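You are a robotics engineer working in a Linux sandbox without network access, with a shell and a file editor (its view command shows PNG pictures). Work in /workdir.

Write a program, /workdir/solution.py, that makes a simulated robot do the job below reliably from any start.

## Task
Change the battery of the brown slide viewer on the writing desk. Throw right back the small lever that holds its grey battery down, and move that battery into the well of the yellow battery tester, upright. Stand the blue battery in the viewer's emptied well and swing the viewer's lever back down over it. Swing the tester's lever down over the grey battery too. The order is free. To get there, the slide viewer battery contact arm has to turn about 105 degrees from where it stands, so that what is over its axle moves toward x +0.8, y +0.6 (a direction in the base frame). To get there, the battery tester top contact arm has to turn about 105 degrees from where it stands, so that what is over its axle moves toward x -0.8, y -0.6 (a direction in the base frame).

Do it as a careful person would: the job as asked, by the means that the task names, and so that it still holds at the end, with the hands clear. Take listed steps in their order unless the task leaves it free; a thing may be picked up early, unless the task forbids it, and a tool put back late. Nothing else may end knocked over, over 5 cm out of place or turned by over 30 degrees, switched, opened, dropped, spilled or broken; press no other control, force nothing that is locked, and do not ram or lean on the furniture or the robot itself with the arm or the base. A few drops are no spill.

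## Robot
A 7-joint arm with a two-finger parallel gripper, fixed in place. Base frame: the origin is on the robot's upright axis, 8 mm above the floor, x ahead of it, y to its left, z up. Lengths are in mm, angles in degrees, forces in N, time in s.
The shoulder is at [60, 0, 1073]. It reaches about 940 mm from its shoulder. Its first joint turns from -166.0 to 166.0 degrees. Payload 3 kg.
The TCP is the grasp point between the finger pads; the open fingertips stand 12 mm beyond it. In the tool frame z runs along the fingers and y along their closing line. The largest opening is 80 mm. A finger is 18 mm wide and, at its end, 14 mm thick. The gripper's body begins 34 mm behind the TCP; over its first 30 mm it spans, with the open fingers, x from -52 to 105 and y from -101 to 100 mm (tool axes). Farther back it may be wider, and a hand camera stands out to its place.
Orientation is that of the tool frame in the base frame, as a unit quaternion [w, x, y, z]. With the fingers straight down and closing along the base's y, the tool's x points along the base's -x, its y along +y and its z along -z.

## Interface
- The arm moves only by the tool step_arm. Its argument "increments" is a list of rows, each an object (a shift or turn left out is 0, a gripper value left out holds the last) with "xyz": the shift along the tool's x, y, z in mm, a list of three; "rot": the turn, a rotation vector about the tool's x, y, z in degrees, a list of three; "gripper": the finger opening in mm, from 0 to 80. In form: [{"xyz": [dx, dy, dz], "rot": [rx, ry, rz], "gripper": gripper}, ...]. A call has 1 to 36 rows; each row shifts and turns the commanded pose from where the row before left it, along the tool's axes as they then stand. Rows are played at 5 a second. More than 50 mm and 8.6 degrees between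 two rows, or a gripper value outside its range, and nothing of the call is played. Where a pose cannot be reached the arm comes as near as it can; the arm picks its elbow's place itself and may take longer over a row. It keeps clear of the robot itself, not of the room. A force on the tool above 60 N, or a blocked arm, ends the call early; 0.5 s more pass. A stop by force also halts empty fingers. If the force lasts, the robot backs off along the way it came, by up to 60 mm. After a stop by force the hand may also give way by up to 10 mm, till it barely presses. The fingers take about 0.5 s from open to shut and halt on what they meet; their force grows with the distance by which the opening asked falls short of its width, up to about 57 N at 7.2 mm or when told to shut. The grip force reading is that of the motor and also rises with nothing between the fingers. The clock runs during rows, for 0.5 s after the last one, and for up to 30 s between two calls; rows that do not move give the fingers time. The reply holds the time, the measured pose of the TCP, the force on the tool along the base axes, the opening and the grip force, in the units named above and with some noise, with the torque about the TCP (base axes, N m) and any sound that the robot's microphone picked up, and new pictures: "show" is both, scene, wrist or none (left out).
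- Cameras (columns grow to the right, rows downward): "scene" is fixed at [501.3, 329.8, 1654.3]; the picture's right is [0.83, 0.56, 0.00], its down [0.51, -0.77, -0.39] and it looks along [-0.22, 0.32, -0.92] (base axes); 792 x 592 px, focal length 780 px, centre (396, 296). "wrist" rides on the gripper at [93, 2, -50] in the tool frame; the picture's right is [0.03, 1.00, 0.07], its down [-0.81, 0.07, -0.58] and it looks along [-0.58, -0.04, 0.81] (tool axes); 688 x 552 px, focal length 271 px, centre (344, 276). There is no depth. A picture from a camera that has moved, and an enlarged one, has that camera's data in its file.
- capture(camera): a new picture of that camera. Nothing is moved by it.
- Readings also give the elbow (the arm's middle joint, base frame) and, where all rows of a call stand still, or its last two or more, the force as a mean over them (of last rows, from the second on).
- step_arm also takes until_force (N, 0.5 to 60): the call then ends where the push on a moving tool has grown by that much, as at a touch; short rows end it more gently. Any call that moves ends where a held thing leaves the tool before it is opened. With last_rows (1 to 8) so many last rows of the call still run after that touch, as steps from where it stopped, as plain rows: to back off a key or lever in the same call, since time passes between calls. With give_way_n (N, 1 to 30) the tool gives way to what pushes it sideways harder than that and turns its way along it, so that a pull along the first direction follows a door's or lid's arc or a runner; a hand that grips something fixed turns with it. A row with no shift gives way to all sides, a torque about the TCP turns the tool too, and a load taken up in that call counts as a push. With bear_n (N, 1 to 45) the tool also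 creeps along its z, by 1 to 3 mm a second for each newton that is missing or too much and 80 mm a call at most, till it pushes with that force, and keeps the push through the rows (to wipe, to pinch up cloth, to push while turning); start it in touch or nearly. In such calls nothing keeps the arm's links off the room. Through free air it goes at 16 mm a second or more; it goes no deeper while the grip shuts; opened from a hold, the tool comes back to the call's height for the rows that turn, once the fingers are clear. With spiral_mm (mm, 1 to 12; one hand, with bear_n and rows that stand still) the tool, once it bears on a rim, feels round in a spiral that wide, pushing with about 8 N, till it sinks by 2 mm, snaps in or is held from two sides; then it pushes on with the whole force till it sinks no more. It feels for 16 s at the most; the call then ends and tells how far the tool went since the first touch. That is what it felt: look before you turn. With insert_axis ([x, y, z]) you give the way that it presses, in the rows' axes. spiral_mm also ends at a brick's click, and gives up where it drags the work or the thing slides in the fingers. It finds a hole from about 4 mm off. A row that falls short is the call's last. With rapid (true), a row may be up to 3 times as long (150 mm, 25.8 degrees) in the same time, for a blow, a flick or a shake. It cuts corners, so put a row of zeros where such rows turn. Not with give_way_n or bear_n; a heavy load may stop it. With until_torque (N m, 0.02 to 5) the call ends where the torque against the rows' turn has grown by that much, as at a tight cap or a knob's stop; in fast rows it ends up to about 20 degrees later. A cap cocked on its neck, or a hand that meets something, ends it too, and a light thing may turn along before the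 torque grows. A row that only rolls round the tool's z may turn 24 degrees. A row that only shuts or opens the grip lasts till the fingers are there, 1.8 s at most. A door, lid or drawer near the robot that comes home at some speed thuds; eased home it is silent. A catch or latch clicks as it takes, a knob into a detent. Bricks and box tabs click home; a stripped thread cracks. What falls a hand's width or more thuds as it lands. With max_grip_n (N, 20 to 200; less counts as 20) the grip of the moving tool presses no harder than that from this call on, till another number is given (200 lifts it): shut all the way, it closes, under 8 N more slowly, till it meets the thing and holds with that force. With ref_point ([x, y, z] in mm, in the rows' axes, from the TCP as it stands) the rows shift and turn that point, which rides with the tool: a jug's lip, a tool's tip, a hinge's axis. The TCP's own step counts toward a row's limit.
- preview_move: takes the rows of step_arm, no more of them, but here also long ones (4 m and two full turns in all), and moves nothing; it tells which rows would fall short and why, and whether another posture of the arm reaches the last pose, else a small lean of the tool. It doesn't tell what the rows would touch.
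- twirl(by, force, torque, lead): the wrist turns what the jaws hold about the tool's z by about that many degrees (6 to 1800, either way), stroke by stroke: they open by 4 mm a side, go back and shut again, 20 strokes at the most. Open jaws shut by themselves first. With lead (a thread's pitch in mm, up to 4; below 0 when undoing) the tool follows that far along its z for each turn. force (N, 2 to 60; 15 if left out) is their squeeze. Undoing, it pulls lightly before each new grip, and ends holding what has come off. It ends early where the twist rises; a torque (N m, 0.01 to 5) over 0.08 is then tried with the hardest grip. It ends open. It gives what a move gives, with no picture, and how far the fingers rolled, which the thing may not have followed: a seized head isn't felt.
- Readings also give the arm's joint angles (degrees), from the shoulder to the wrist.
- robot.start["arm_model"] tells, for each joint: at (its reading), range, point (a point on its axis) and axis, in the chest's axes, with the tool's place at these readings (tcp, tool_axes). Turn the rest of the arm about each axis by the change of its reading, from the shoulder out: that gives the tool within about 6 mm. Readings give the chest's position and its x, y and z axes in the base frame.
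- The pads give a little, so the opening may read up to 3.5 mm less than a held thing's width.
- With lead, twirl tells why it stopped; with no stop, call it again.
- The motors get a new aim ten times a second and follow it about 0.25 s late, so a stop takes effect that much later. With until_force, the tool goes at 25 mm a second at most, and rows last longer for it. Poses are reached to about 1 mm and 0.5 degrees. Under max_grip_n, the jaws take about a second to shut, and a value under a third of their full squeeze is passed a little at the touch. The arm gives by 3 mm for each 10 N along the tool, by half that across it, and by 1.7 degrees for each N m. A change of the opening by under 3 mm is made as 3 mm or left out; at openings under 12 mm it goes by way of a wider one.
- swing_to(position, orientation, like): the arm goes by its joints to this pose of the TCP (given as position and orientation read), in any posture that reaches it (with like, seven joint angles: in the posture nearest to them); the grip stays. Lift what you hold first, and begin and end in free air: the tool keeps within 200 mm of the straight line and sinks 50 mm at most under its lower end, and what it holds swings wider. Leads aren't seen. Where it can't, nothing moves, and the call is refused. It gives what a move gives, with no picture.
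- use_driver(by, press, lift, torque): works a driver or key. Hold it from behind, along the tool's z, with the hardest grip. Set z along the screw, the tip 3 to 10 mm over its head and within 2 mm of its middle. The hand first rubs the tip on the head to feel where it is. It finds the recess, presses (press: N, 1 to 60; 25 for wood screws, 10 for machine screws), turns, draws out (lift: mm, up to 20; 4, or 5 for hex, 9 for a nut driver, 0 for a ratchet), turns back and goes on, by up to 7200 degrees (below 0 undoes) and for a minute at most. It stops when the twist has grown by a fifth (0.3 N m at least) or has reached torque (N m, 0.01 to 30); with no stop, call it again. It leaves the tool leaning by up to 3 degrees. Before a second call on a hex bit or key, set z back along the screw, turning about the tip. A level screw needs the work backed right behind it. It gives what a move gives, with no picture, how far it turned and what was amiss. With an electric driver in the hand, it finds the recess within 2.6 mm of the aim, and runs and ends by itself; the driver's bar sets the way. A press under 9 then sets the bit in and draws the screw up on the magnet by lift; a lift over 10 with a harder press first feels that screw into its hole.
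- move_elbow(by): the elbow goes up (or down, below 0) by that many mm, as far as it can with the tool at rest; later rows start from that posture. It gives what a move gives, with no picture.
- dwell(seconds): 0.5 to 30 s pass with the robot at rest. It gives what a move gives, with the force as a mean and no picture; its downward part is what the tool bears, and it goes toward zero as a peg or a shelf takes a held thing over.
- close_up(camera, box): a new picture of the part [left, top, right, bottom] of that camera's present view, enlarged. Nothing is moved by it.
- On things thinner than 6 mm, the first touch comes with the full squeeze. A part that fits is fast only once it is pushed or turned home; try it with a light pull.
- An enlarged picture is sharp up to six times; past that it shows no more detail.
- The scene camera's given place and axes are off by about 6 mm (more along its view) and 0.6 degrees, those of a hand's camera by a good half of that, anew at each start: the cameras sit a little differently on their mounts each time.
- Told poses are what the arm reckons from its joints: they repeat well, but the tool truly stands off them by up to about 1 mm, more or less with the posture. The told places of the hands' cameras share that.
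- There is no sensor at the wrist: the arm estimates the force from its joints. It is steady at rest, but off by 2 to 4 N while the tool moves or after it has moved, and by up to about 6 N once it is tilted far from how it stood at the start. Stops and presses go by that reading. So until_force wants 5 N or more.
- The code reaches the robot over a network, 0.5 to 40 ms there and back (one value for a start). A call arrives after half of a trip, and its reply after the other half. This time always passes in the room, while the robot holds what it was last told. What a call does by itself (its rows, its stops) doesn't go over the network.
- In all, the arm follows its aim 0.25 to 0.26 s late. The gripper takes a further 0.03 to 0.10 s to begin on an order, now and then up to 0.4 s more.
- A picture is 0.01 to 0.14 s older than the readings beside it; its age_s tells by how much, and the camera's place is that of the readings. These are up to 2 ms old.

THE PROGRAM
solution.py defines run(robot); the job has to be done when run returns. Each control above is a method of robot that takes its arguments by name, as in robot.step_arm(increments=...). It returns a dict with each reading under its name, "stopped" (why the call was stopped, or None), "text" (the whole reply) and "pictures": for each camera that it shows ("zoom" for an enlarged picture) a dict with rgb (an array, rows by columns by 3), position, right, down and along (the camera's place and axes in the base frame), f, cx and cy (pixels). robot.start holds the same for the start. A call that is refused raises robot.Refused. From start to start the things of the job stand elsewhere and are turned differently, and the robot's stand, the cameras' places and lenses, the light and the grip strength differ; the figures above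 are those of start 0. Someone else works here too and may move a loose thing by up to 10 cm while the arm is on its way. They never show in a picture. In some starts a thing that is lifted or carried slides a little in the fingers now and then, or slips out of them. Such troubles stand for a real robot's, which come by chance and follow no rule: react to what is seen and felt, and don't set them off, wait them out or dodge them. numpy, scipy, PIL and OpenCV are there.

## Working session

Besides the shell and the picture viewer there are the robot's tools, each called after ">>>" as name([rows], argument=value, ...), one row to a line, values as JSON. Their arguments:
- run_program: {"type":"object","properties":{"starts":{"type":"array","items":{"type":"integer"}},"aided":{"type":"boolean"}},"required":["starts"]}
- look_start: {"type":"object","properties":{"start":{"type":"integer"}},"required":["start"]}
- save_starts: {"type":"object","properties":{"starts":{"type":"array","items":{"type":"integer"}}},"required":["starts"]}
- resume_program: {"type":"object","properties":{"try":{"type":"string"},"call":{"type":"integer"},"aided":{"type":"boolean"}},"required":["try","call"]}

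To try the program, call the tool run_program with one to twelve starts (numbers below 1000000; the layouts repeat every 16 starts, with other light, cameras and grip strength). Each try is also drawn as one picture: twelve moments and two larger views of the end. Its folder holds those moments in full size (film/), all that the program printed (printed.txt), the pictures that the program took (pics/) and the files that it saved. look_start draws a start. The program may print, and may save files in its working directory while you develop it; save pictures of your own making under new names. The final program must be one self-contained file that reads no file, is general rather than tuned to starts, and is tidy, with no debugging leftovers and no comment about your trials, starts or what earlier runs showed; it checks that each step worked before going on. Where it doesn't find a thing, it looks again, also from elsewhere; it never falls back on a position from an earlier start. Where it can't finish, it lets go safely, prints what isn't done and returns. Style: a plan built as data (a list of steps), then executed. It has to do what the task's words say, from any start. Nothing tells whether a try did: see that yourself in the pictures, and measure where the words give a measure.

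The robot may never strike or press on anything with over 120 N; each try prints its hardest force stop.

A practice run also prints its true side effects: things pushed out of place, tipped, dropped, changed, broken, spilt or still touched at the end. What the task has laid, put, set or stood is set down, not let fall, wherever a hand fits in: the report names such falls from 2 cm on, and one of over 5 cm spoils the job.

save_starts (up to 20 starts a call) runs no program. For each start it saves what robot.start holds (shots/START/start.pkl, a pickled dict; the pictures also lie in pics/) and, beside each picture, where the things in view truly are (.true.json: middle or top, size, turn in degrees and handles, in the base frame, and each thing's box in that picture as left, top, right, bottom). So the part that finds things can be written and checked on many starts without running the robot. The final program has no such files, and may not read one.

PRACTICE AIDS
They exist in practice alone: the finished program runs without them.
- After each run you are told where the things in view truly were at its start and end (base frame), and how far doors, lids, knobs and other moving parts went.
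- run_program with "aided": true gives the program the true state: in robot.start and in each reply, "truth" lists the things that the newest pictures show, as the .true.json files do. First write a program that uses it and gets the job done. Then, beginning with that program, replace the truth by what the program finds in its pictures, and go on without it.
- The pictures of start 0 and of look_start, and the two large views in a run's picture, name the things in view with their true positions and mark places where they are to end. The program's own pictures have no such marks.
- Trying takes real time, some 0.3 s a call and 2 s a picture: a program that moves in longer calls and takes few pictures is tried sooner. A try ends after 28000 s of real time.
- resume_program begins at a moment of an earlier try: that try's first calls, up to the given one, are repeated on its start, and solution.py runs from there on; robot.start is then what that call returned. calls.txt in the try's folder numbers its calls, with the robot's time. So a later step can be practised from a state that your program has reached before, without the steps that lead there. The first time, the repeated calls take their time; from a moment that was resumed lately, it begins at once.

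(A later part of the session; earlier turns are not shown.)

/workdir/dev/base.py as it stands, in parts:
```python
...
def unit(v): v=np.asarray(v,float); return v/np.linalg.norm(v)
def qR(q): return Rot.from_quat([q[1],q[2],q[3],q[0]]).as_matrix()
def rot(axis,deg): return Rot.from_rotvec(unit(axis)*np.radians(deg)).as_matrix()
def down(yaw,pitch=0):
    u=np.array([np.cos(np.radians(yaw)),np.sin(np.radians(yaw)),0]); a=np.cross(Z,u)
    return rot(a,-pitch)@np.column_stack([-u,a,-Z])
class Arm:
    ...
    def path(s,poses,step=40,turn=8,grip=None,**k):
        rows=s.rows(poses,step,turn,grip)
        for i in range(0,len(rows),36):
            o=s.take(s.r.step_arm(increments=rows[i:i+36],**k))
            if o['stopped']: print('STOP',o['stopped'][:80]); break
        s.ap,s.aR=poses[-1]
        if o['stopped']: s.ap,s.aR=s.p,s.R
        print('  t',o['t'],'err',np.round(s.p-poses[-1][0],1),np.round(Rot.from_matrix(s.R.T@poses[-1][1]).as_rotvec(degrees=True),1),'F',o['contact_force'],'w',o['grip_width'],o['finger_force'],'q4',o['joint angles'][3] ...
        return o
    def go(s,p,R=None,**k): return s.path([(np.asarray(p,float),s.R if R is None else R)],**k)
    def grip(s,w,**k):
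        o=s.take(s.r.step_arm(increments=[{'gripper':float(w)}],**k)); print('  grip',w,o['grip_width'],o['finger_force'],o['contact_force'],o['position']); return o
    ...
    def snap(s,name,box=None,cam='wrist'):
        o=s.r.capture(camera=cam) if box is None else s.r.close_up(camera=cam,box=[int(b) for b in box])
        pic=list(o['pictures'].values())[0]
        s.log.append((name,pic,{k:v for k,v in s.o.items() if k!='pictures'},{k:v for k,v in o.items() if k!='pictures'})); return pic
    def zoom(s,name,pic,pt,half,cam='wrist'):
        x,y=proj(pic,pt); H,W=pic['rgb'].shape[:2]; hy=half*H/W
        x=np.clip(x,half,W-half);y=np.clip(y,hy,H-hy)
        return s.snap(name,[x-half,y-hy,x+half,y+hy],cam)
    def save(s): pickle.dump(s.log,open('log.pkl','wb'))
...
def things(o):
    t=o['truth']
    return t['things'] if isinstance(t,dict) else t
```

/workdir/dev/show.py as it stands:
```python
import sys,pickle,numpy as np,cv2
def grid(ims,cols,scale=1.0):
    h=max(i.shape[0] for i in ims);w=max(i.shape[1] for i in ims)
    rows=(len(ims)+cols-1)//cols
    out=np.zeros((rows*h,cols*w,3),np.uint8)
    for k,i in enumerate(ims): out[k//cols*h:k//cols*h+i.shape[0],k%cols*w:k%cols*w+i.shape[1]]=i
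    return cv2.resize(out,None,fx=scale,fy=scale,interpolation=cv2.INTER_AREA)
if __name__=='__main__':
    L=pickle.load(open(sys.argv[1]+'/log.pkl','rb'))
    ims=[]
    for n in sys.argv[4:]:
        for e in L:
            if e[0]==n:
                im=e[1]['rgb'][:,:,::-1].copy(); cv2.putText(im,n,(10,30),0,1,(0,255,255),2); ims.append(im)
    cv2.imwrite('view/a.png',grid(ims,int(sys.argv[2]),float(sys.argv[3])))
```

View /workdir/view/a.png

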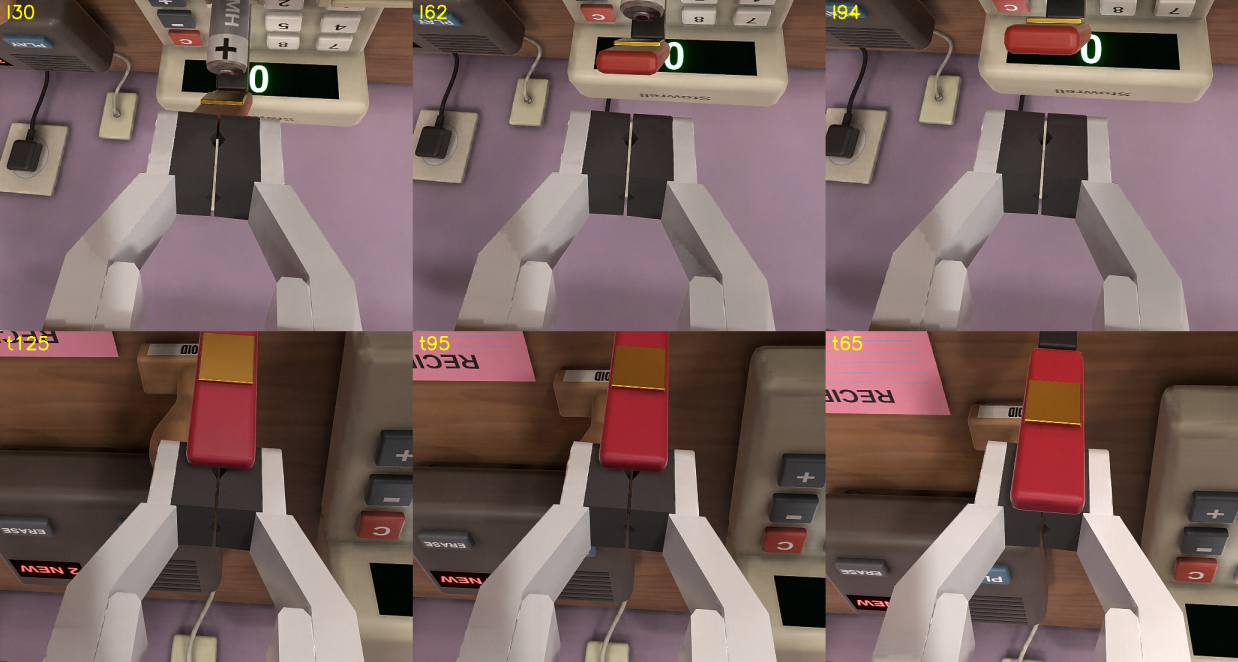

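```bash
cd /workdir; python3 - <<'E'
import sys; sys.path.insert(0,'dev')
from base import *
import json
np.set_printoptions(precision=2,suppress=True,linewidth=200)
for s in range(16):
    d=pickle.load(open(f'shots/{s}/start.pkl','rb'))
    R=qR(d['orientation']);p=np.array(d['position']);w=d['pictures']['wrist']
    T=json.load(open(f'shots/{s}/pics/000_scene.true.json'))['things']; g=lambda n:[t for t in T if t['name']==n]
    vl=g('slide viewer battery contact arm')[0]; a=np.array(vl['axis']);u=np.cross(a,Z); F=np.array([u,a,Z]); vw=np.array(g('slide viewer battery well')[0]['top'])
    tw=np.array(g('battery tester well')[0]['top']); b=min(g('battery'),key=lambda t:t['centre'][2])
    desk=b['foot_top_z'][0]; k=(vl['pivot'][2]-desk)/128.5
    print(s,R.T@(w['position']-p),R.T@w['along'],'k %.3f'%k,desk,'tw',F@(tw-vw)/k,'blue',F@(b['centre']-vw)/k,[F@(t['centre']-vw)/k for t in g('slide viewer')+g('slide viewer light button')])
E
cat > dev/e4.py <<'E'
def run(robot):
    A=Arm(robot); K={}
    def upd(o):
        bs=[]
        for t in things(o):
            if t['name']=='battery': bs.append(t)
            else: K[t['name']]=t
        K['bs']=bs
    def look():
        o=robot.capture(camera='wrist'); upd(o)
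        print('LOOK',o.get('t'),[(K[n].get('now'),K[n]['pivot']) for n in (V,T)],[(b['centre'],b['tilt']) for b in K['bs'][:2]]); return o['pictures']['wrist']
    V,T='slide viewer battery contact arm','battery tester top contact arm'
    upd(robot.start)
    def frame(n):
        u=unit(np.cross(K[n]['axis'],Z)); return u,np.degrees(np.arctan2(u[1],u[0])),np.array(K[n]['pivot'])
    k=(K[V]['pivot'][2]-min(b['foot_top_z'][0] for b in K['bs']))/128.5
    safe=K[V]['pivot'][2]+110
    def over(p,R,grip=None): A.path([(np.array([*A.ap[:2],max(safe,A.ap[2])]),A.aR),(np.array([*p[:2],safe]),R)],grip=grip)
    def swing(n,angs,p0):
        for a0,a1 in zip(angs,angs[1:]):
            look(); u,yaw,pv=frame(n)
            def pose(ang,p):
                R=down(yaw,p); return pv+36*k*(-u*np.cos(np.radians(ang))+Z*np.sin(np.radians(ang)))-R[:,2]*5,R
            p,R=pose(a0,p0)
            if a0==angs[0]:
                over(p,R,30); look(); u,yaw,pv=frame(n); p,R=pose(a0,p0); A.go(p+Z*30,R)
            A.go(p,R,step=15); A.grip(0,max_grip_n=20)
            A.path([pose(a,p0+a0-a) for a in np.linspace(a0,a1,8)[1:]]); A.grip(30)
        look()
    def move(i,well,n,yawg):
        look()
        for j in range(2):
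            b=K['bs'][i]; p=np.array([*b['centre'][:2],b['foot_top_z'][1]-7]); R=down(yawg,8)
            over(p,R,34); look()
        A.go(p+Z*25,R);A.go(p,R,step=10); A.grip(0,max_grip_n=40)
        A.go(p+Z*30,R,step=10); pic=look(); A.zoom(f'h{i}',pic,A.p-Z*15,100)
        for j in range(2):
            u,yaw,pv=frame(n); R=down(yaw,8); p=np.array(K[well]['top'])+Z*(b['size'][2]-7)
            over(p,R); look()
        A.go(p+Z*30,R); pic=look(); A.zoom(f'i{i}',pic,A.p-Z*30,100)
        A.go(p-Z*3,R,step=5,until_force=6); look(); A.grip(30); A.go(p+Z*40,R,step=15); look()
    swing(V,[2,29,56,83,110],24)
    move(0,'battery tester well',T,frame(V)[1])
    move(1,'slide viewer battery well',V,frame(V)[1]-90)
    swing(V,[110,83,56,29,2],-3)
    swing(T,[110,83,56,29,2],-3)
    A.go(A.ap+Z*100,A.aR); look()
    A.save()
    print(' \n'*1500)
E
cat dev/base.py dev/e4.py > solution.py
```

```text
0 [ 93.1    2.99 -50.31] [-0.58 -0.04  0.81] k 0.965 721.0 tw [  -2.76 -141.76  -46.63] blue [-157.58  222.97  -49.74] []
1 [ 86.59   0.19 -47.05] [-0.58 -0.03  0.81] k 0.934 707.0 tw [ -60.93 -149.85  -47.12] blue [-53.63 128.55 -50.33] []
2 [ 90.11   6.82 -50.23] [-0.54  0.06  0.84] k 0.957 728.0 tw [ -74.06 -129.13  -47.01] blue [-71.55 234.56 -49.1 ] []
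3 [ 85.6   0.7 -50.1] [-0.58 -0.01  0.81] k 0.942 700.0 tw [ -27.54 -128.98  -46.73] blue [-62.61 171.77 -49.91] [array([-51.2 ,  40.07, -12.74]), array([-81.15,  39.86,  36.11])]
4 [ 84.02   4.26 -48.73] [-0.52 -0.02  0.85] k 0.926 708.0 tw [ -55.83 -138.39  -46.43] blue [-142.05  165.61  -49.67] [array([-51.82,  39.9 , -11.88]), array([-82.77,  40.12,  37.79])]
5 [ 93.5   -3.82 -52.48] [-0.62 -0.03  0.78] k 0.926 712.0 tw [  16.85 -139.08  -46.43] blue [-61.6  148.64 -49.67] []
6 [ 89.09   4.01 -52.87] [-0.51 -0.01  0.86] k 1.058 807.0 tw [ -22.87 -137.57  -47.24] blue [-199.74  202.95  -50.08] [array([-82.01,  40.25,  36.85])]
7 [ 90.79   5.18 -49.22] [-0.5  -0.05  0.86] k 0.926 708.0 tw [ -50.09 -146.26  -46.43] blue [-139.74  160.6   -49.67] [array([-81.89,  40.75,  37.79])]
8 [ 85.5    0.23 -49.5 ] [-0.6  -0.02  0.8 ] k 0.934 706.0 tw [ -56.61 -151.29  -47.12] blue [-35.26 151.62 -50.33] []
9 [ 92.    0.6 -53.9] [-0.61  0.01  0.79] k 1.082 830.0 tw [ -24.37 -141.59  -47.15] blue [-77.1  146.58 -49.92] []
10 [ 86.9   7.2 -51.8] [-0.62  0.07  0.78] k 0.973 743.0 tw [ -30.06 -164.56  -47.29] blue [-138.25  136.27  -50.37] [array([-81.93,  39.85,  37.01])]
11 [ 85.2    3.6  -50.94] [-0.62  0.02  0.78] k 1.035 784.0 tw [ -42.93 -130.18  -47.34] blue [-122.84  174.86  -50.24] []
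12 [ 92.5   2.3 -52.3] [-0.51 -0.03  0.86] k 0.949 715.0 tw [  -8.97 -128.07  -46.34] blue [-146.55  158.4   -49.5 ] [array([-82.35,  40.22,  36.86])]
13 [ 88.7   1.1 -53.4] [-0.55 -0.02  0.84] k 0.926 698.0 tw [ -23.76 -150.37  -46.43] blue [-157.05  162.87  -49.67] [array([-51.27,  39.8 , -11.88]), array([-82.  ,  40.04,  37.79])]
14 [ 91.11   5.62 -47.42] [-0.6   0.05  0.8 ] k 1.043 794.0 tw [ -14.18 -158.23  -46.99] blue [-57.76 217.23 -48.91] []
15 [ 85.89   4.3  -52.77] [-0.63 -0.01  0.78] k 1.019 775.0 tw [  -2.94 -149.49  -47.08] blue [-56.8  212.35 -50.03] [array([-82.46,  40.2 ,  37.27])]
```

>>> run_program(starts=[5,12,1], aided=true)

```text
start 5: the program ran to its end; ended at 113 s after 120 calls; force stops 0; side effects: none; picture: runs/005_start5/film.png
truly, at the start (base frame, mm): slide viewer battery contact arm middle [359.0, 647.0, 832.0], turned to 2.2 degrees (shut 0.0, open 110.0); battery middle [359.0, 648.0, 805.0], turned -54.0 degrees; battery tester well top [448.0, 552.0, 738.0], turned -51.0 degrees; television stand middle [-353.0, 1577.0, 284.0], turned -44.0 degrees; battery tester top contact arm middle [468.0, 568.0, 806.0], turned to 110.0 degrees (shut 0.0, open 110.0); battery middle [233.0, 727.0, 735.0], turned -80.0 degrees; slide viewer battery well top [360.0, 648.0, 781.0], turned -54.0 degrees; battery tester test button middle [400.0, 513.0, 740.0], slid to -0.0 (shut 0.0, open 3.0); ink pad middle [652.0, 417.0, 719.0], turned -44.0 degrees; battery tester middle [425.0, 534.0, 748.0], turned -51.0 degrees
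truly, at the end (base frame, mm): slide viewer battery contact arm middle [364.0, 646.0, 832.0], turned to 2.3 degrees (shut 0.0, open 110.0); battery middle [452.0, 552.0, 761.0], turned -52.0 degrees; battery tester well top [452.0, 552.0, 738.0], turned -52.0 degrees; television stand middle [-353.0, 1577.0, 284.0], turned -44.0 degrees; battery tester top contact arm middle [451.0, 551.0, 789.0], turned to 2.1 degrees (shut 0.0, open 110.0); battery middle [365.0, 649.0, 805.0], turned 1.0 degrees; slide viewer battery well top [365.0, 647.0, 781.0], turned -56.0 degrees; battery tester test button middle [403.0, 515.0, 740.0], slid to -0.0 (shut 0.0, open 3.0); battery tester middle [429.0, 535.0, 748.0], turned -52.0 degrees; rubber stamp middle [534.0, 615.0, 748.0], turned -44.0 degrees; slide viewer light button middle [281.0, 635.0, 816.0], slid to -0.0 (shut 0.0, open 3.0); slide viewer middle [304.0, 651.0, 770.0], turned -56.0 degrees; adding machine plus button middle [476.0, 702.0, 751.0], slid to -0.0 (shut 0.0, open 3.0); index card middle [582.0, 517.0, 713.0], turned -44.0 degrees; adding machine three button middle [449.0, 728.0, 751.0], slid to -0.0 (shut 0.0, open 3.0); adding machine minus button middle [501.0, 729.0, 751.0], slid to -0.0 (shut 0.0, open 3.0)
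truly, parts that move: slide viewer battery contact arm turns from 0 (shut) to 110 (open) degrees: 2.2 at the start, 1.1 to 108.7 on the way, 2.3 at the end; battery tester top contact arm turns from 0 (shut) to 110 (open) degrees: 110 at the start, 1.7 to 110 on the way, 2.1 at the end; battery tester test button slides from 0 (shut) to 3 (open) mm: -0 at the start, -0 to -0 on the way, -0 at the end; slide viewer light button slides from 0 (shut) to 3 (open) mm: -0 at the start, -0 to -0 on the way, -0 at the end; adding machine zero button slides from 0 (shut) to 3 (open) mm: -0 at the start, -0 to -0 on the way, -0 at the end; adding machine three button slides from 0 (shut) to 3 (open) mm: -0 at the start, -0 to -0 on the way, -0 at the end; adding machine two button slides from 0 (shut) to 3 (open) mm: -0 at the start, -0 to -0 on the way, -0 at the end; adding machine plus button slides from 0 (shut) to 3 (open) mm: -0 at the start, -0 to -0 on the way, -0 at the end

start 12: the program ran to its end; ended at 116 s after 120 calls; force stops 0; side effects: none; picture: runs/005_start12/film.png
truly, at the start (base frame, mm): slide viewer battery contact arm middle [466.0, 658.0, 838.0], turned to 1.7 degrees (shut 0.0, open 110.0); battery middle [467.0, 659.0, 810.0], turned -49.0 degrees; battery tester well top [541.0, 562.0, 742.0], turned -33.0 degrees; television stand middle [-249.0, 1598.0, 280.0], turned -44.0 degrees; battery tester top contact arm middle [555.0, 584.0, 811.0], turned to 110.0 degrees (shut 0.0, open 110.0); battery middle [263.0, 680.0, 739.0], turned -148.0 degrees; slide viewer battery well top [467.0, 659.0, 786.0], turned -49.0 degrees; slide viewer light button middle [383.0, 636.0, 821.0], slid to -0.0 (shut 0.0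, open 3.0)
truly, at the end (base frame, mm): slide viewer battery contact arm middle [474.0, 657.0, 838.0], turned to 1.6 degrees (shut 0.0, open 110.0); battery middle [540.0, 561.0, 765.0], turned -32.0 degrees; battery tester well top [540.0, 562.0, 742.0], turned -32.0 degrees; television stand middle [-249.0, 1598.0, 280.0], turned -44.0 degrees; battery tester top contact arm middle [539.0, 561.0, 793.0], turned to 1.8 degrees (shut 0.0, open 110.0); battery middle [473.0, 657.0, 810.0], turned -60.0 degrees; slide viewer battery well top [475.0, 658.0, 786.0], turned -51.0 degrees; battery tester test button middle [507.0, 509.0, 743.0], slid to -0.0 (shut 0.0, open 3.0); battery tester middle [525.0, 537.0, 752.0], turned -32.0 degrees; slide viewer light button middle [391.0, 638.0, 821.0], slid to -0.0 (shut 0.0, open 3.0); slide viewer middle [413.0, 656.0, 775.0], turned -51.0 degrees; rubber stamp middle [645.0, 613.0, 752.0], turned -44.0 degrees; adding machine plus button middle [587.0, 702.0, 755.0], slid to -0.0 (shut 0.0, open 3.0); adding machine three button middle [560.0, 728.0, 755.0], slid to -0.0 (shut 0.0, open 3.0); index card middle [693.0, 513.0, 716.0], turned -44.0 degrees; adding machine minus button middle [613.0, 728.0, 755.0], slid to -0.0 (shut 0.0, open 3.0)
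truly, parts that move: slide viewer battery contact arm turns from 0 (shut) to 110 (open) degrees: 1.7 at the start, 0.9 to 106.5 on the way, 1.6 at the end; battery tester top contact arm turns from 0 (shut) to 110 (open) degrees: 110 at the start, 1.4 to 110 on the way, 1.8 at the end; slide viewer light button slides from 0 (shut) to 3 (open) mm: -0 at the start, -0 to -0 on the way, -0 at the end; adding machine zero button slides from 0 (shut) to 3 (open) mm: -0 at the start, -0 to -0 on the way, -0 at the end; adding machine three button slides from 0 (shut) to 3 (open) mm: -0 at the start, -0 to -0 on the way, -0 at the end; adding machine two button slides from 0 (shut) to 3 (open) mm: -0 at the start, -0 to -0 on the way, -0 at the end; adding machine plus button slides from 0 (shut) to 3 (open) mm: -0 at the start, -0 to -0 on the way, -0 at the end; adding machine one button slides from 0 (shut) to 3 (open) mm: -0 at the start, -0 to -0 on the way, -0 at the end

start 1: the program ran to its end; ended at 114 s after 120 calls; force stops 0; side effects: none; picture: runs/005_start1/film.png
truly, at the start (base frame, mm): slide viewer battery contact arm middle [400.0, 700.0, 828.0], turned to 1.7 degrees (shut 0.0, open 110.0); battery middle [401.0, 701.0, 800.0], turned -32.0 degrees; battery tester well top [491.0, 579.0, 733.0], turned -58.0 degrees; battery tester top contact arm middle [512.0, 593.0, 802.0], turned to 110.0 degrees (shut 0.0, open 110.0); battery middle [272.0, 721.0, 730.0], turned -60.0 degrees; slide viewer battery well top [401.0, 701.0, 777.0], turned -32.0 degrees
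truly, at the end (base frame, mm): slide viewer battery contact arm middle [404.0, 696.0, 828.0], turned to 1.9 degrees (shut 0.0, open 110.0); battery middle [480.0, 570.0, 756.0], turned -64.0 degrees; battery tester well top [482.0, 571.0, 733.0], turned -60.0 degrees; battery tester top contact arm middle [480.0, 571.0, 784.0], turned to 1.7 degrees (shut 0.0, open 110.0); battery middle [407.0, 696.0, 800.0], turned 31.0 degrees; slide viewer battery well top [405.0, 697.0, 777.0], turned -34.0 degrees; battery tester test button middle [428.0, 540.0, 735.0], slid to -0.0 (shut 0.0, open 3.0); battery tester middle [457.0, 557.0, 744.0], turned -60.0 degrees; slide viewer light button middle [330.0, 655.0, 812.0], slid to -0.0 (shut 0.0, open 3.0); slide viewer middle [346.0, 678.0, 766.0], turned -34.0 degrees; rubber stamp middle [582.0, 646.0, 743.0], turned -42.0 degrees; adding machine plus button middle [520.0, 731.0, 746.0], slid to -0.0 (shut 0.0, open 3.0); adding machine three button middle [492.0, 756.0, 746.0], slid to -0.0 (shut 0.0, open 3.0); index card middle [634.0, 549.0, 708.0], turned -42.0 degrees; adding machine minus button middle [544.0, 758.0, 746.0], slid to -0.0 (shut 0.0, open 3.0); adding machine two button middle [464.0, 781.0, 746.0], slid to -0.0 (shut 0.0, open 3.0)
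truly, parts that move: slide viewer battery contact arm turns from 0 (shut) to 110 (open) degrees: 1.7 at the start, 1.3 to 101.1 on the way, 1.9 at the end; battery tester top contact arm turns from 0 (shut) to 110 (open) degrees: 110 at the start, 1.5 to 110 on the way, 1.7 at the end; slide viewer light button slides from 0 (shut) to 3 (open) mm: -0 at the start, -0 to -0 on the way, -0 at the end; adding machine zero button slides from 0 (shut) to 3 (open) mm: -0 at the start, -0 to -0 on the way, -0 at the end; adding machine two button slides from 0 (shut) to 3 (open) mm: -0 at the start, -0 to -0 on the way, -0 at the end; adding machine three button slides from 0 (shut) to 3 (open) mm: -0 at the start, -0 to -0 on the way, -0 at the end; adding machine one button slides from 0 (shut) to 3 (open) mm: -0 at the start, -0 to -0 on the way, -0 at the end; adding machine plus button slides from 0 (shut) to 3 (open) mm: -0 at the start, -0 to -0 on the way, -0 at the end
```

```bash
cd /workdir; grep -v '^ $' runs/005_start1/printed.txt | sed -E 's/\] \[[^]]*\] F/] F/; s/\.0([],])/\1/g; s/, /,/g; s/\[\]//' | cut -c1-140; grep LOOK runs/005_start12/printed.txt | sed -E 's/\.0([],])/\1/g; s/, /,/g' | head -8
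```

```text
LOOK None [(1.7,[411,717,827]),(110,[506,589,783])] [([401,701,800],0),([272,721,730],0)]
  t 4.7 err [ 1.3 -0.6  0.9] F [-1.8,0.1,-1.3] w 29.6 0.0 q4 94.2 
LOOK None [(1.7,[411,717,827]),(110,[506,589,783])] [([401,701,800],0),([272,721,730],0)]
  t 6.4 err [1.3 0.2 0.5] F [-1.4,0.9,-1] w 29.6 0.0 q4 93.3 
  t 7.3 err [1.3 0.7 1. ] F [1.2,0.2,-1.5] w 29.6 0.0 q4 92.0 
  grip 0 14.8 19.0 [1.3,-0.5,-0.4] [393.3,686.9,833.5]
  t 10.5 err [0.7 0.3 1. ] F [0.5,-0.3,-4.8] w 14.8 18.8 q4 57.8 
  grip 30 29.6 0.0 [-0.6,-1,-0.3] [396.5,692.5,849.4]
LOOK None [(26.7,[413,717,827]),(110,[506,589,783])] [([403,701,801],0),([272,721,730],0)]
  t 12.7 err [0.6 0.4 1.4] F [1.1,1.3,0.6] w 29.6 0.0 q4 91.3 
  grip 0 14.8 19.1 [0.3,1.4,-0.3] [397.3,690.6,848.7]
  t 15.7 err [1.  0.  0.4] F [0.9,-1.2,-1.6] w 14.8 19.4 q4 50.5 
  grip 30 29.6 0.0 [0.6,-0.2,-1.7] [404.2,701.3,860.3]
LOOK None [(52.5,[415,717,827]),(110,[506,589,783])] [([405,701,801],0),([272,721,730],0)]
  t 18.1 err [1.1 0.5 1.4] F [2.4,0.8,-2.5] w 29.6 0.1 q4 87.7 
  grip 0 14.8 18.9 [1.8,0.5,-0.1] [405,699.6,861.1]
  t 21.2 err [-0.2  0.1  0.9] F [1.9,1.7,-3] w 14.8 19.2 q4 32.0 
  grip 30 29.6 0.1 [0.8,0.9,-0.5] [412.6,713.5,866.3]
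LOOK None [(77.7,[416,717,827]),(110,[506,589,783])] [([406,701,801],0),([272,721,730],0)]
  t 23.9 err [1.  0.6 1.4] F [1,0.8,-1.5] w 29.6 0.0 q4 83.6 
  grip 0 14.8 19.0 [-0.1,0.5,-1.1] [413.9,712.5,866]
  t 27.3 err [-0.7 -2.3  1.3] F [1.4,1.1,-1.3] w 14.8 18.6 q4 24.9 
  grip 30 29.6 0.2 [1.7,0.8,-0.1] [421.8,724.8,865.4]
LOOK None [(100.2,[417,716,827]),(110,[506,589,783])] [([407,700,801],0),([272,721,730],0)]
LOOK None [(100.2,[417,716,827]),(110,[506,589,783])] [([407,700,801],0),([272,721,730],0)]
  t 29.8 err [-3.5 -5.9 -0.7] F [0.4,0.7,-1] w 33.6 0.1 q4 78.4 
LOOK None [(100.2,[417,716,827]),(110,[506,589,783])] [([407,700,801],0),([272,721,730],0)]
  t 30.7 err [-3.  -5.7 -0.4] F [0.5,1.4,-0.7] w 33.6 0.0 q4 78.1 
LOOK None [(100.2,[417,716,827]),(110,[506,589,783])] [([407,700,801],0),([272,721,730],0)]
  t 32.0 err [ 0.2 -0.9 -0.3] F [0.8,-1.3,-2.5] w 33.6 0.0 q4 76.1 
  t 33.1 err [1.4 1.5 2.5] F [1.5,-0.4,3.7] w 33.6 0.1 q4 74.5 
  grip 0 13.2 25.5 [0.5,0.7,1.7] [408.3,701.1,819.5]
  t 35.1 err [ 0.3 -0.9 -0.2] F [2.1,0.5,-1.4] w 13.2 25.8 q4 76.2 
LOOK None [(100.7,[418,716,827]),(110,[506,589,783])] [([406,698,828],1),([272,721,730],0)]
  t 37.0 err [-3.1 -6.1 -3.9] F [0.6,1,-1.5] w 13.2 25.8 q4 96.6 
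LOOK None [(100.7,[418,716,827]),(110,[506,589,783])] [([486,573,914],2),([272,721,730],0)]
  t 37.9 err [-3.  -6.  -4.2] F [0.2,1.3,-0.8] w 13.2 26.1 q4 96.6 
LOOK None [(100.7,[418,716,827]),(110,[506,589,783])] [([486,573,914],2),([272,721,730],0)]
  t 39.4 err [ 1.1  1.6 -4.2] F [-1.4,-0.8,0.2] w 13.2 26.1 q4 92.7 
LOOK None [(100.7,[418,716,827]),(110,[506,589,783])] [([490,580,780],2),([272,721,730],0)]
STOP stopped in row 4: the force on the tool changed by as much as was asked; the com
  t 40.8 err [ 2.3  2.4 21.4] F [0.6,-1,0] w 13.2 26.0 q4 92.2 
LOOK None [(100.7,[418,716,827]),(110,[507,590,783])] [([491,581,773],2),([272,721,730],0)]
  grip 30 30.4 0.1 [-0.1,0.4,0] [492.7,580.7,791.6]
  t 42.7 err [-0.4 -1.2  0.1] F [0.7,1.1,-2.2] w 30.4 0.0 q4 91.0 
LOOK None [(100.7,[418,716,827]),(110,[507,590,783])] [([491,579,757],0),([272,721,730],0)]
LOOK None [(100.7,[418,716,827]),(110,[507,590,783])] [([491,579,757],0),([272,721,730],0)]
  t 45.9 err [0.3 0.1 0.4] F [1.2,-1.7,-0.4] w 34.4 0.1 q4 65.9 
LOOK None [(100.7,[418,716,827]),(110,[507,590,783])] [([491,579,757],0),([272,721,730],0)]
  t 46.8 err [0.5 0.  0.5] F [1,-1.3,-1] w 34.4 0.1 q4 66.0 
LOOK None [(100.7,[418,716,827]),(110,[507,590,783])] [([491,579,757],0),([272,721,730],0)]
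  t 48.4 err [ 0.4 -0.2  0.7] F [1,-0.6,-1.5] w 34.4 0.1 q4 65.1 
  t 49.5 err [-0.7  3.3 14.2] F [-0.3,-4.2,21.7] w 34.4 0.0 q4 62.8 
  grip 0 12.0 26.0 [-0.2,-4.6,21.5] [271.3,724.3,761.1]
  t 51.5 err [-0.5 -0.2  0.1] F [1.3,-0.1,-2.4] w 12.0 25.6 q4 65.5 
LOOK None [(100.7,[418,717,827]),(110,[507,590,783])] [([491,579,757],0),([273,719,746],2)]
  t 55.3 err [-0.1 -0.7  0. ] F [1.2,1,-0.8] w 12.0 25.9 q4 69.9 
LOOK None [(100.7,[418,717,827]),(110,[507,590,783])] [([491,579,757],0),([409,701,907],1)]
  t 56.2 err [ 0.4 -0.4  0.1] F [0.7,-0.1,-2.2] w 12.0 26.1 q4 69.6 
LOOK None [(100.7,[418,717,827]),(110,[507,590,783])] [([491,579,757],0),([410,702,907],1)]
  t 57.5 err [-0.4 -0.5 -0.1] F [2.4,0.9,-1.1] w 12.0 26.0 q4 70.6 
LOOK None [(100.7,[418,717,827]),(110,[507,590,783])] [([491,579,757],0),([409,701,817],1)]
STOP stopped in row 6: the force on the tool changed by as much as was asked; the com
  t 59.2 err [ 0.6 -0.1 16.8] F [1.2,-0.2,-1.3] w 12.0 25.8 q4 69.8 
LOOK None [(100.7,[418,717,827]),(110,[507,590,783])] [([491,579,757],0),([410,702,801],1)]
  grip 30 30.0 0.1 [0.9,1,-1.2] [407.8,700.2,830.9]
  t 61.0 err [-0.2 -0.7 -0.4] F [1,-1.4,-2.2] w 30.0 0.2 q4 71.1 
LOOK None [(100.7,[418,717,827]),(110,[507,590,783])] [([491,579,757],0),([410,702,801],0)]
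LOOK None [(100.7,[418,717,827]),(110,[507,590,783])] [([491,579,757],0),([410,702,801],0)]
  t 62.6 err [-5.3 -7.6  0.6] F [2,-0.3,-1.5] w 30.0 0.0 q4 29.2 
LOOK None [(100.7,[418,717,827]),(110,[507,590,783])] [([491,579,757],0),([410,702,801],0)]
  t 63.5 err [-4.3 -5.8 -0.4] F [0.7,0.6,-0.2] w 30.0 0.0 q4 31.8 
  t 64.6 err [-3.6 -5.2 -0.3] F [0.7,1.6,-2.2] w 30.0 0.1 q4 29.3 
  grip 0 14.8 18.3 [0.5,1.4,-1.7] [420.9,721.6,863.2]
  t 68.4 err [-3.6 -4.4 -1.7] F [1.3,2.5,0.3] w 14.8 18.4 q4 87.3 
  grip 30 30.0 0.0 [-0.8,0.6,-1.2] [411.3,707,863.6]
LOOK None [(76.6,[417,716,827]),(110,[507,590,783])] [([491,579,757],0),([407,698,801],0)]
  t 71.5 err [-3.  -4.6 -0.8] F [0.7,-0.2,-0.5] w 30.0 0.1 q4 51.4 
  grip 0 14.8 18.3 [0.6,0.3,-0.6] [412.2,707.7,864.1]
  t 75.5 err [-2.8 -4.9 -2.4] F [-1.2,2.5,-1.7] w 14.8 18.6 q4 92.1 
  grip 30 29.6 0.0 [1,1.4,-2.5] [402.2,693.9,857]
LOOK None [(50.6,[416,714,827]),(110,[507,590,783])] [([491,579,757],0),([407,698,801],0)]
  t 78.6 err [-2.9 -5.5 -3. ] F [0.7,-1,-0.6] w 29.6 0.1 q4 62.3 
  grip 0 14.8 18.6 [1.3,-1.3,-0.7] [402.7,693.3,857.3]
  t 81.8 err [-2.3 -4.8 -3.4] F [1.4,1.6,-1.1] w 14.8 18.3 q4 95.3 
  grip 30 29.6 0.0 [0.6,0.8,-0.8] [395.4,683.3,845.1]
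LOOK None [(25.3,[416,713,827]),(110,[507,590,783])] [([491,579,757],0),([408,697,801],0)]
  t 84.0 err [-2.9 -4.6 -2.2] F [-0.2,0.6,-2.3] w 29.6 0.1 q4 67.9 
  grip 0 14.8 18.9 [-0.6,0.4,-2.1] [396.9,684,846]
  t 87.2 err [-2.7 -3.4 -2.6] F [0.2,1.6,0.9] w 14.8 19.0 q4 95.7 
  grip 30 29.6 0.1 [0.5,-0.1,0] [393.4,679.9,829.2]
LOOK None [(1.9,[415,712,827]),(110,[507,590,783])] [([491,579,757],0),([407,696,800],0)]
LOOK None [(1.9,[415,712,827]),(110,[507,590,783])] [([491,579,757],0),([407,696,800],0)]
  t 90.4 err [-5.9 -9.5 -4.1] F [2,1.5,0.4] w 29.6 0.1 q4 75.5 
LOOK None [(1.9,[415,712,827]),(110,[507,590,783])] [([491,579,757],0),([407,696,800],0)]
  t 91.5 err [-2.6 -5.1 -3.3] F [0.9,-0.7,-2.6] w 29.6 0.2 q4 74.5 
  t 92.4 err [-2.3 -3.3 -4.2] F [1.2,0.6,-2] w 29.6 0.1 q4 73.2 
  grip 0 14.4 19.1 [1.1,0.6,-2.3] [514.4,593.2,815.5]
  t 95.6 err [-2.5 -3.  -4.5] F [0.6,0,-0.8] w 14.4 18.6 q4 101.3 
  grip 30 29.6 0.0 [-0.3,0.6,0.5] [499.4,583.6,816.5]
LOOK None [(1.9,[415,712,827]),(83.1,[504,588,783])] [([488,578,757],0),([407,696,800],1)]
  t 97.8 err [-3.2 -3.5 -4.6] F [0.7,-1.2,-1] w 29.6 0.0 q4 80.5 
  grip 0 14.8 18.5 [-0.9,-0.8,-0.1] [497.9,583,817.1]
  t 101.0 err [-1.7 -3.7 -4.9] F [0.5,0.8,3.2] w 14.4 18.2 q4 105.2 
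  grip 30 29.6 0.0 [0.5,-0.6,-1.6] [483.4,573.7,809.7]
LOOK None [(1.9,[415,712,827]),(55.8,[502,585,783])] [([486,575,757],0),([407,696,800],1)]
  t 103.4 err [-2.7 -3.1 -6.7] F [2.4,-1.1,-1.5] w 29.6 0.0 q4 85.9 
  grip 0 14.4 18.4 [2.2,0.6,-0.3] [483.3,572.2,809.2]
  t 106.6 err [-1.7 -3.1 -6.9] F [0.1,-0.4,-0.7] w 14.4 18.7 q4 107.7 
  grip 30 29.6 0.0 [-0.3,1,0.2] [473,566.1,797.3]
LOOK None [(1.9,[415,712,827]),(28.6,[500,583,783])] [([483,572,757],0),([407,696,800],1)]
  t 108.8 err [-2.4 -2.9 -6.1] F [1.1,0.6,-1.4] w 29.6 0.1 q4 89.4 
  grip 0 14.4 19.4 [1.8,-0.3,-0.6] [472.6,565,797.5]
  t 112.0 err [-2.2 -1.9 -6.9] F [2,0.7,-2.2] w 14.4 19.8 q4 107.9 
  grip 30 29.6 0.1 [1.5,0.7,-1.7] [467.1,562.9,781.9]
LOOK None [(1.9,[415,712,827]),(1.7,[498,580,783])] [([480,570,756],0),([407,696,800],1)]
  t 114.0 err [-4.5 -7.3 -7.3] F [0,0.4,-0.6] w 29.6 0.0 q4 113.4 
LOOK None [(1.9,[415,712,827]),(1.7,[498,580,783])] [([480,570,756],0),([407,696,800],1)]

LOOK None [(1.7,[481,671,837]),(110,[551,578,792])] [([467,659,810],0),([263,680,739],0)]
LOOK None [(1.7,[481,671,837]),(110,[551,578,792])] [([467,659,810],0),([263,680,739],0)]
LOOK None [(27.4,[482,671,837]),(110,[551,578,792])] [([467,659,810],0),([263,680,739],0)]
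LOOK None [(53.5,[482,671,837]),(110,[551,578,792])] [([468,658,810],0),([263,680,739],0)]
LOOK None [(79.9,[483,670,837]),(110,[551,578,792])] [([468,658,810],0),([263,680,739],0)]
LOOK None [(104.8,[484,670,837]),(110,[551,578,792])] [([470,657,810],0),([263,680,739],0)]
LOOK None [(104.8,[484,670,837]),(110,[551,578,792])] [([470,657,810],0),([263,680,739],0)]
LOOK None [(104.8,[484,670,837]),(110,[551,578,792])] [([470,657,810],0),([263,680,739],0)]
```

```bash
cd /workdir; python3 - <<'E'
s=open('dev/base.py').read()
s=s.replace("if o['stopped']: s.ap,s.aR=s.p,s.R","""e=s.p-s.ap; r=Rot.from_matrix(s.R@s.aR.T).as_rotvec()
        if o['stopped'] or np.linalg.norm(e)>2.5 or np.linalg.norm(r)>0.02: s.ap,s.aR=s.p,s.R
        else: s.ap=s.ap+.3*e; s.aR=Rot.from_rotvec(.3*r).as_matrix()@s.aR""")
open('dev/base.py','w').write(s)
E
cat > dev/e5.py <<'E'
def run(robot):
    A=Arm(robot); K={}
    def upd(o):
        for t in things(o): K[t['name']]=t
    V,T='slide viewer battery contact arm','battery tester top contact arm'
    upd(robot.start)
    def frame(n):
        u=unit(np.cross(K[n]['axis'],Z)); return u,np.degrees(np.arctan2(u[1],u[0])),np.array(K[n]['pivot'])
    desk=min(t['foot_top_z'][0] for t in things(robot.start) if t['name']=='battery')
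    k=(K[V]['pivot'][2]-desk)/128.5
    def side():
        upd(robot.capture(camera='scene')); u,yaw,pv=frame(V); a=np.cross(Z,u)
        c=pv-u*100*k+a*105*k; c[2]=desk; return c,a,yaw
    for tag,dy,pitch,h,d0,d1 in (('x',-90,0,40,65,18),('xlow',-90,0,56,65,12),('xp',-90,12,40,65,10),('y',0,0,56,125,93)):
        c,a,yaw=side(); R=down(yaw+dy,pitch)
        A.go(c+a*d0+Z*200,R,grip=30);A.go(c+a*d0+Z*h,R); A.go(c+a*d1+Z*h,R,step=4)
        c2,a2,y2=side(); print('PROBE',tag,'gap',(A.p-c2)@a2,'moved',c2-c,y2-yaw,'h',A.p[2]-desk,k)
        A.go(c+a*d0+Z*h,R);A.go(c+a*d0+Z*200,R)
    u,yaw,pv=frame(V); a=np.cross(Z,u)
    for pitch in (25,40):
        R=down(yaw-10,pitch); p=pv+a*250-u*60; p[2]=desk+200
        A.go(p,R); A.go(p-Z*120,R); A.go(p-Z*195,R,until_force=6,step=3); print('PROBE cam',pitch,A.p[2]-desk,A.cp,A.cR[:,2],A.o['torque']); A.go(p,R)
    p=A.snap('s',cam='scene'); A.zoom('zs',p,A.p-A.R[:,2]*60,130,cam='scene')
    A.go(A.ap+Z*60,down(yaw-80,0)@rot([1,0,0],-60))
    p=A.snap('s2',cam='scene'); A.zoom('zs2',p,A.p-A.R[:,2]*60,160,cam='scene')
    A.save()
    print(' \n'*1500)
E
cat dev/base.py dev/e5.py > solution.py
cat > dev/ba.py <<'E'
import sys; sys.path.insert(0,'dev')
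from base import *
from scipy.optimize import least_squares
np.set_printoptions(precision=3,suppress=True,linewidth=200)
def ba(L,free=False):
    sift=cv2.SIFT_create(3000,contrastThreshold=0.02); V=[]
    for n,pic,o,_ in L:
        if pic['f']>400: continue
        R=qR(o['orientation']);p=np.array(o['position'])
        if any(np.linalg.norm(p-v['p'])<2 for v in V): continue
        g=cv2.cvtColor(pic['rgb'],cv2.COLOR_RGB2GRAY); m=np.zeros_like(g); m[:345]=1
        kp,de=sift.detectAndCompute(g,m)
        V.append(dict(p=p,R=R,pic=pic,xy=np.array([k.pt for k in kp])-0.25+0.5,de=de,C=np.column_stack([pic['right'],pic['down'],pic['along']])))
    def rays(v,xy,x):
        pic=v['pic']; q=(xy-[pic['cx'],pic['cy']])/(pic['f']*(1+x[6])); q=q*(1+x[7]*(q**2).sum(1,keepdims=True))
        d=np.c_[q,np.ones(len(q))]@(v['C']@Rot.from_rotvec(x[3:6],degrees=True).as_matrix()).T
        return pic['position']+v['C']@x[:3],d/np.linalg.norm(d,axis=1,keepdims=True)
    def epi(a,b,A,B,x):
        c1,d1=rays(a,A,x);c2,d2=rays(b,B,x); t=unit(c2-c1); n1=np.cross(t,d1);n2=np.cross(t,d2)
        return (n1*d2).sum(1)/np.sqrt((n1**2).sum(1)+(n2**2).sum(1))*270
    P=[]
    for i,a in enumerate(V):
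        for b in V[:i]:
            ms=[m for m,n in cv2.BFMatcher().knnMatch(a['de'],b['de'],2) if m.distance<.7*n.distance]
            if len(ms)<8: continue
            A=a['xy'][[m.queryIdx for m in ms]];B=b['xy'][[m.trainIdx for m in ms]]
            ok=abs(epi(a,b,A,B,np.zeros(8)))<10
            P.append((a,b,A[ok],B[ok]))
    f=lambda x:np.concatenate([epi(*q,x) for q in P]+[x[6:]*(1 if free else 1e5)])
    r=least_squares(lambda x:f(x if free else np.r_[x,0,0]),np.zeros(8 if free else 6),loss='soft_l1',f_scale=.3)
    return r.x,len(r.fun),np.median(abs(r.fun))
if __name__=='__main__':
    L=pickle.load(open(sys.argv[1]+'/log.pkl','rb'))
    print(ba(L));print(ba(L,True))
E
python3 dev/ba.py runs/002_start0
```

```text
(array([-1.728, -0.973, -5.384,  1.007,  0.117,  0.172]), 565, np.float64(0.38269732563059716))
(array([-1.925, -0.641, -3.028,  1.089,  0.174,  0.145, -0.011, -0.002]), 565, np.float64(0.371710182177765))
```

>>> run_program(starts=[6], aided=true)

```text
start 6: the program ran to its end; ended at 56 s after 41 calls; force stops 0; side effects: viewer was pushed out of place; picture: runs/006_start6/film.png
truly, at the start (base frame, mm): slide viewer battery contact arm middle [442.0, 619.0, 944.0], turned to 2.4 degrees (shut 0.0, open 110.0); battery middle [443.0, 620.0, 913.0], turned -53.0 degrees; battery tester well top [511.0, 489.0, 837.0], turned -60.0 degrees; battery tester top contact arm middle [537.0, 503.0, 915.0], turned to 110.0 degrees (shut 0.0, open 110.0); battery middle [145.0, 665.0, 834.0], turned 3.0 degrees; slide viewer battery well top [443.0, 620.0, 887.0], turned -53.0 degrees; battery tester test button middle [451.0, 454.0, 839.0], slid to -0.0 (shut 0.0, open 3.0); slide viewer light button middle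 [348.0, 602.0, 926.0], slid to -0.0 (shut 0.0, open 3.0); battery tester middle [483.0, 472.0, 849.0], turned -60.0 degrees
truly, at the end (base frame, mm): slide viewer battery contact arm middle [515.0, 548.0, 944.0], turned to 2.4 degrees (shut 0.0, open 110.0); battery tester well top [533.0, 469.0, 837.0], turned -45.0 degrees; battery tester top contact arm middle [554.0, 490.0, 915.0], turned to 110.0 degrees (shut 0.0, open 110.0); slide viewer light button middle [424.0, 518.0, 926.0], slid to -0.0 (shut 0.0, open 3.0); adding machine zero button middle [461.0, 722.0, 852.0], slid to -0.0 (shut 0.0, open 3.0); photo slide middle [342.0, 786.0, 809.0], turned -47.0 degrees; adding machine one button middle [492.0, 750.0, 852.0], slid to -0.0 (shut 0.0, open 3.0); photo slide middle [273.0, 824.0, 809.0], turned -53.0 degrees; slide viewer middle [447.0, 540.0, 874.0], turned -45.0 degrees; battery middle [300.0, 883.0, 834.0], turned -49.0 degrees; photo slide middle [389.0, 828.0, 809.0], turned -54.0 degrees; adding machine two button middle [520.0, 718.0, 852.0], slid to -0.0 (shut 0.0, open 3.0); adding machine four button middle [523.0, 777.0, 852.0], slid to -0.0 (shut 0.0, open 3.0); battery middle [271.0, 907.0, 834.0], turned -49.0 degrees; adding machine three button middle [548.0, 686.0, 852.0], slid to -0.0 (shut 0.0, open 3.0); adding machine five button middle [551.0, 745.0, 852.0], slid to -0.0 (shut 0.0, open 3.0)
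truly, parts that move: slide viewer battery contact arm turns from 0 (shut) to 110 (open) degrees: 2.4 at the start, 2.4 to 2.4 on the way, 2.4 at the end; battery tester top contact arm turns from 0 (shut) to 110 (open) degrees: 110 at the start, 110 to 110 on the way, 110 at the end; battery tester test button slides from 0 (shut) to 3 (open) mm: -0 at the start, -0 to -0 on the way, -0 at the end; slide viewer light button slides from 0 (shut) to 3 (open) mm: -0 at the start, -0 to -0 on the way, -0 at the end; adding machine zero button slides from 0 (shut) to 3 (open) mm: -0 at the start, -0 to -0 on the way, -0 at the end; adding machine one button slides from 0 (shut) to 3 (open) mm: -0 at the start, -0 to -0 on the way, -0 at the end; adding machine two button slides from 0 (shut) to 3 (open) mm: -0 at the start, -0 to -0 on the way, -0 at the end; writing desk pencil drawer slides from 0 (shut) to 304 (open) mm: 0 at the start, 0 to 0 on the way, 0 at the end
```

```bash
cd /workdir; d=$(ls -d runs/* | tail -1); grep PROBE $d/printed.txt; python3 dev/show.py $d 2 0.8 zs zs2
```

```text
PROBE x gap 53.22837769705666 moved [ 19.68467569 -29.73774811   0.        ] 3.669254095639424 h 40.10000000000002 1.0583657587548638
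PROBE xlow gap 52.0283699583167 moved [ 25.61847025 -31.31864641   0.        ] 1.6187103748608962 h 56.5 1.0583657587548638
PROBE xp gap 41.719321222255665 moved [ 19.79194369 -23.28407578   0.        ] 1.228598950774476 h 40.200000000000045 1.0583657587548638
PROBE y gap 100.84885333896248 moved [ 3.86420064 -6.23047463  0.        ] 1.207192699572147 h 55.799999999999955 1.0583657587548638
PROBE cam 25 15.899999999999977 [ 89.09442961   4.00557039 -52.87038886] [-0.51318459 -0.00911541  0.85821157] [0.16, 0.2, 0.08]
PROBE cam 40 24.299999999999955 [ 89.09442961   4.00557039 -52.87038886] [-0.51318459 -0.00911541  0.85821157] [0.1, 0.11, 0.08]
```

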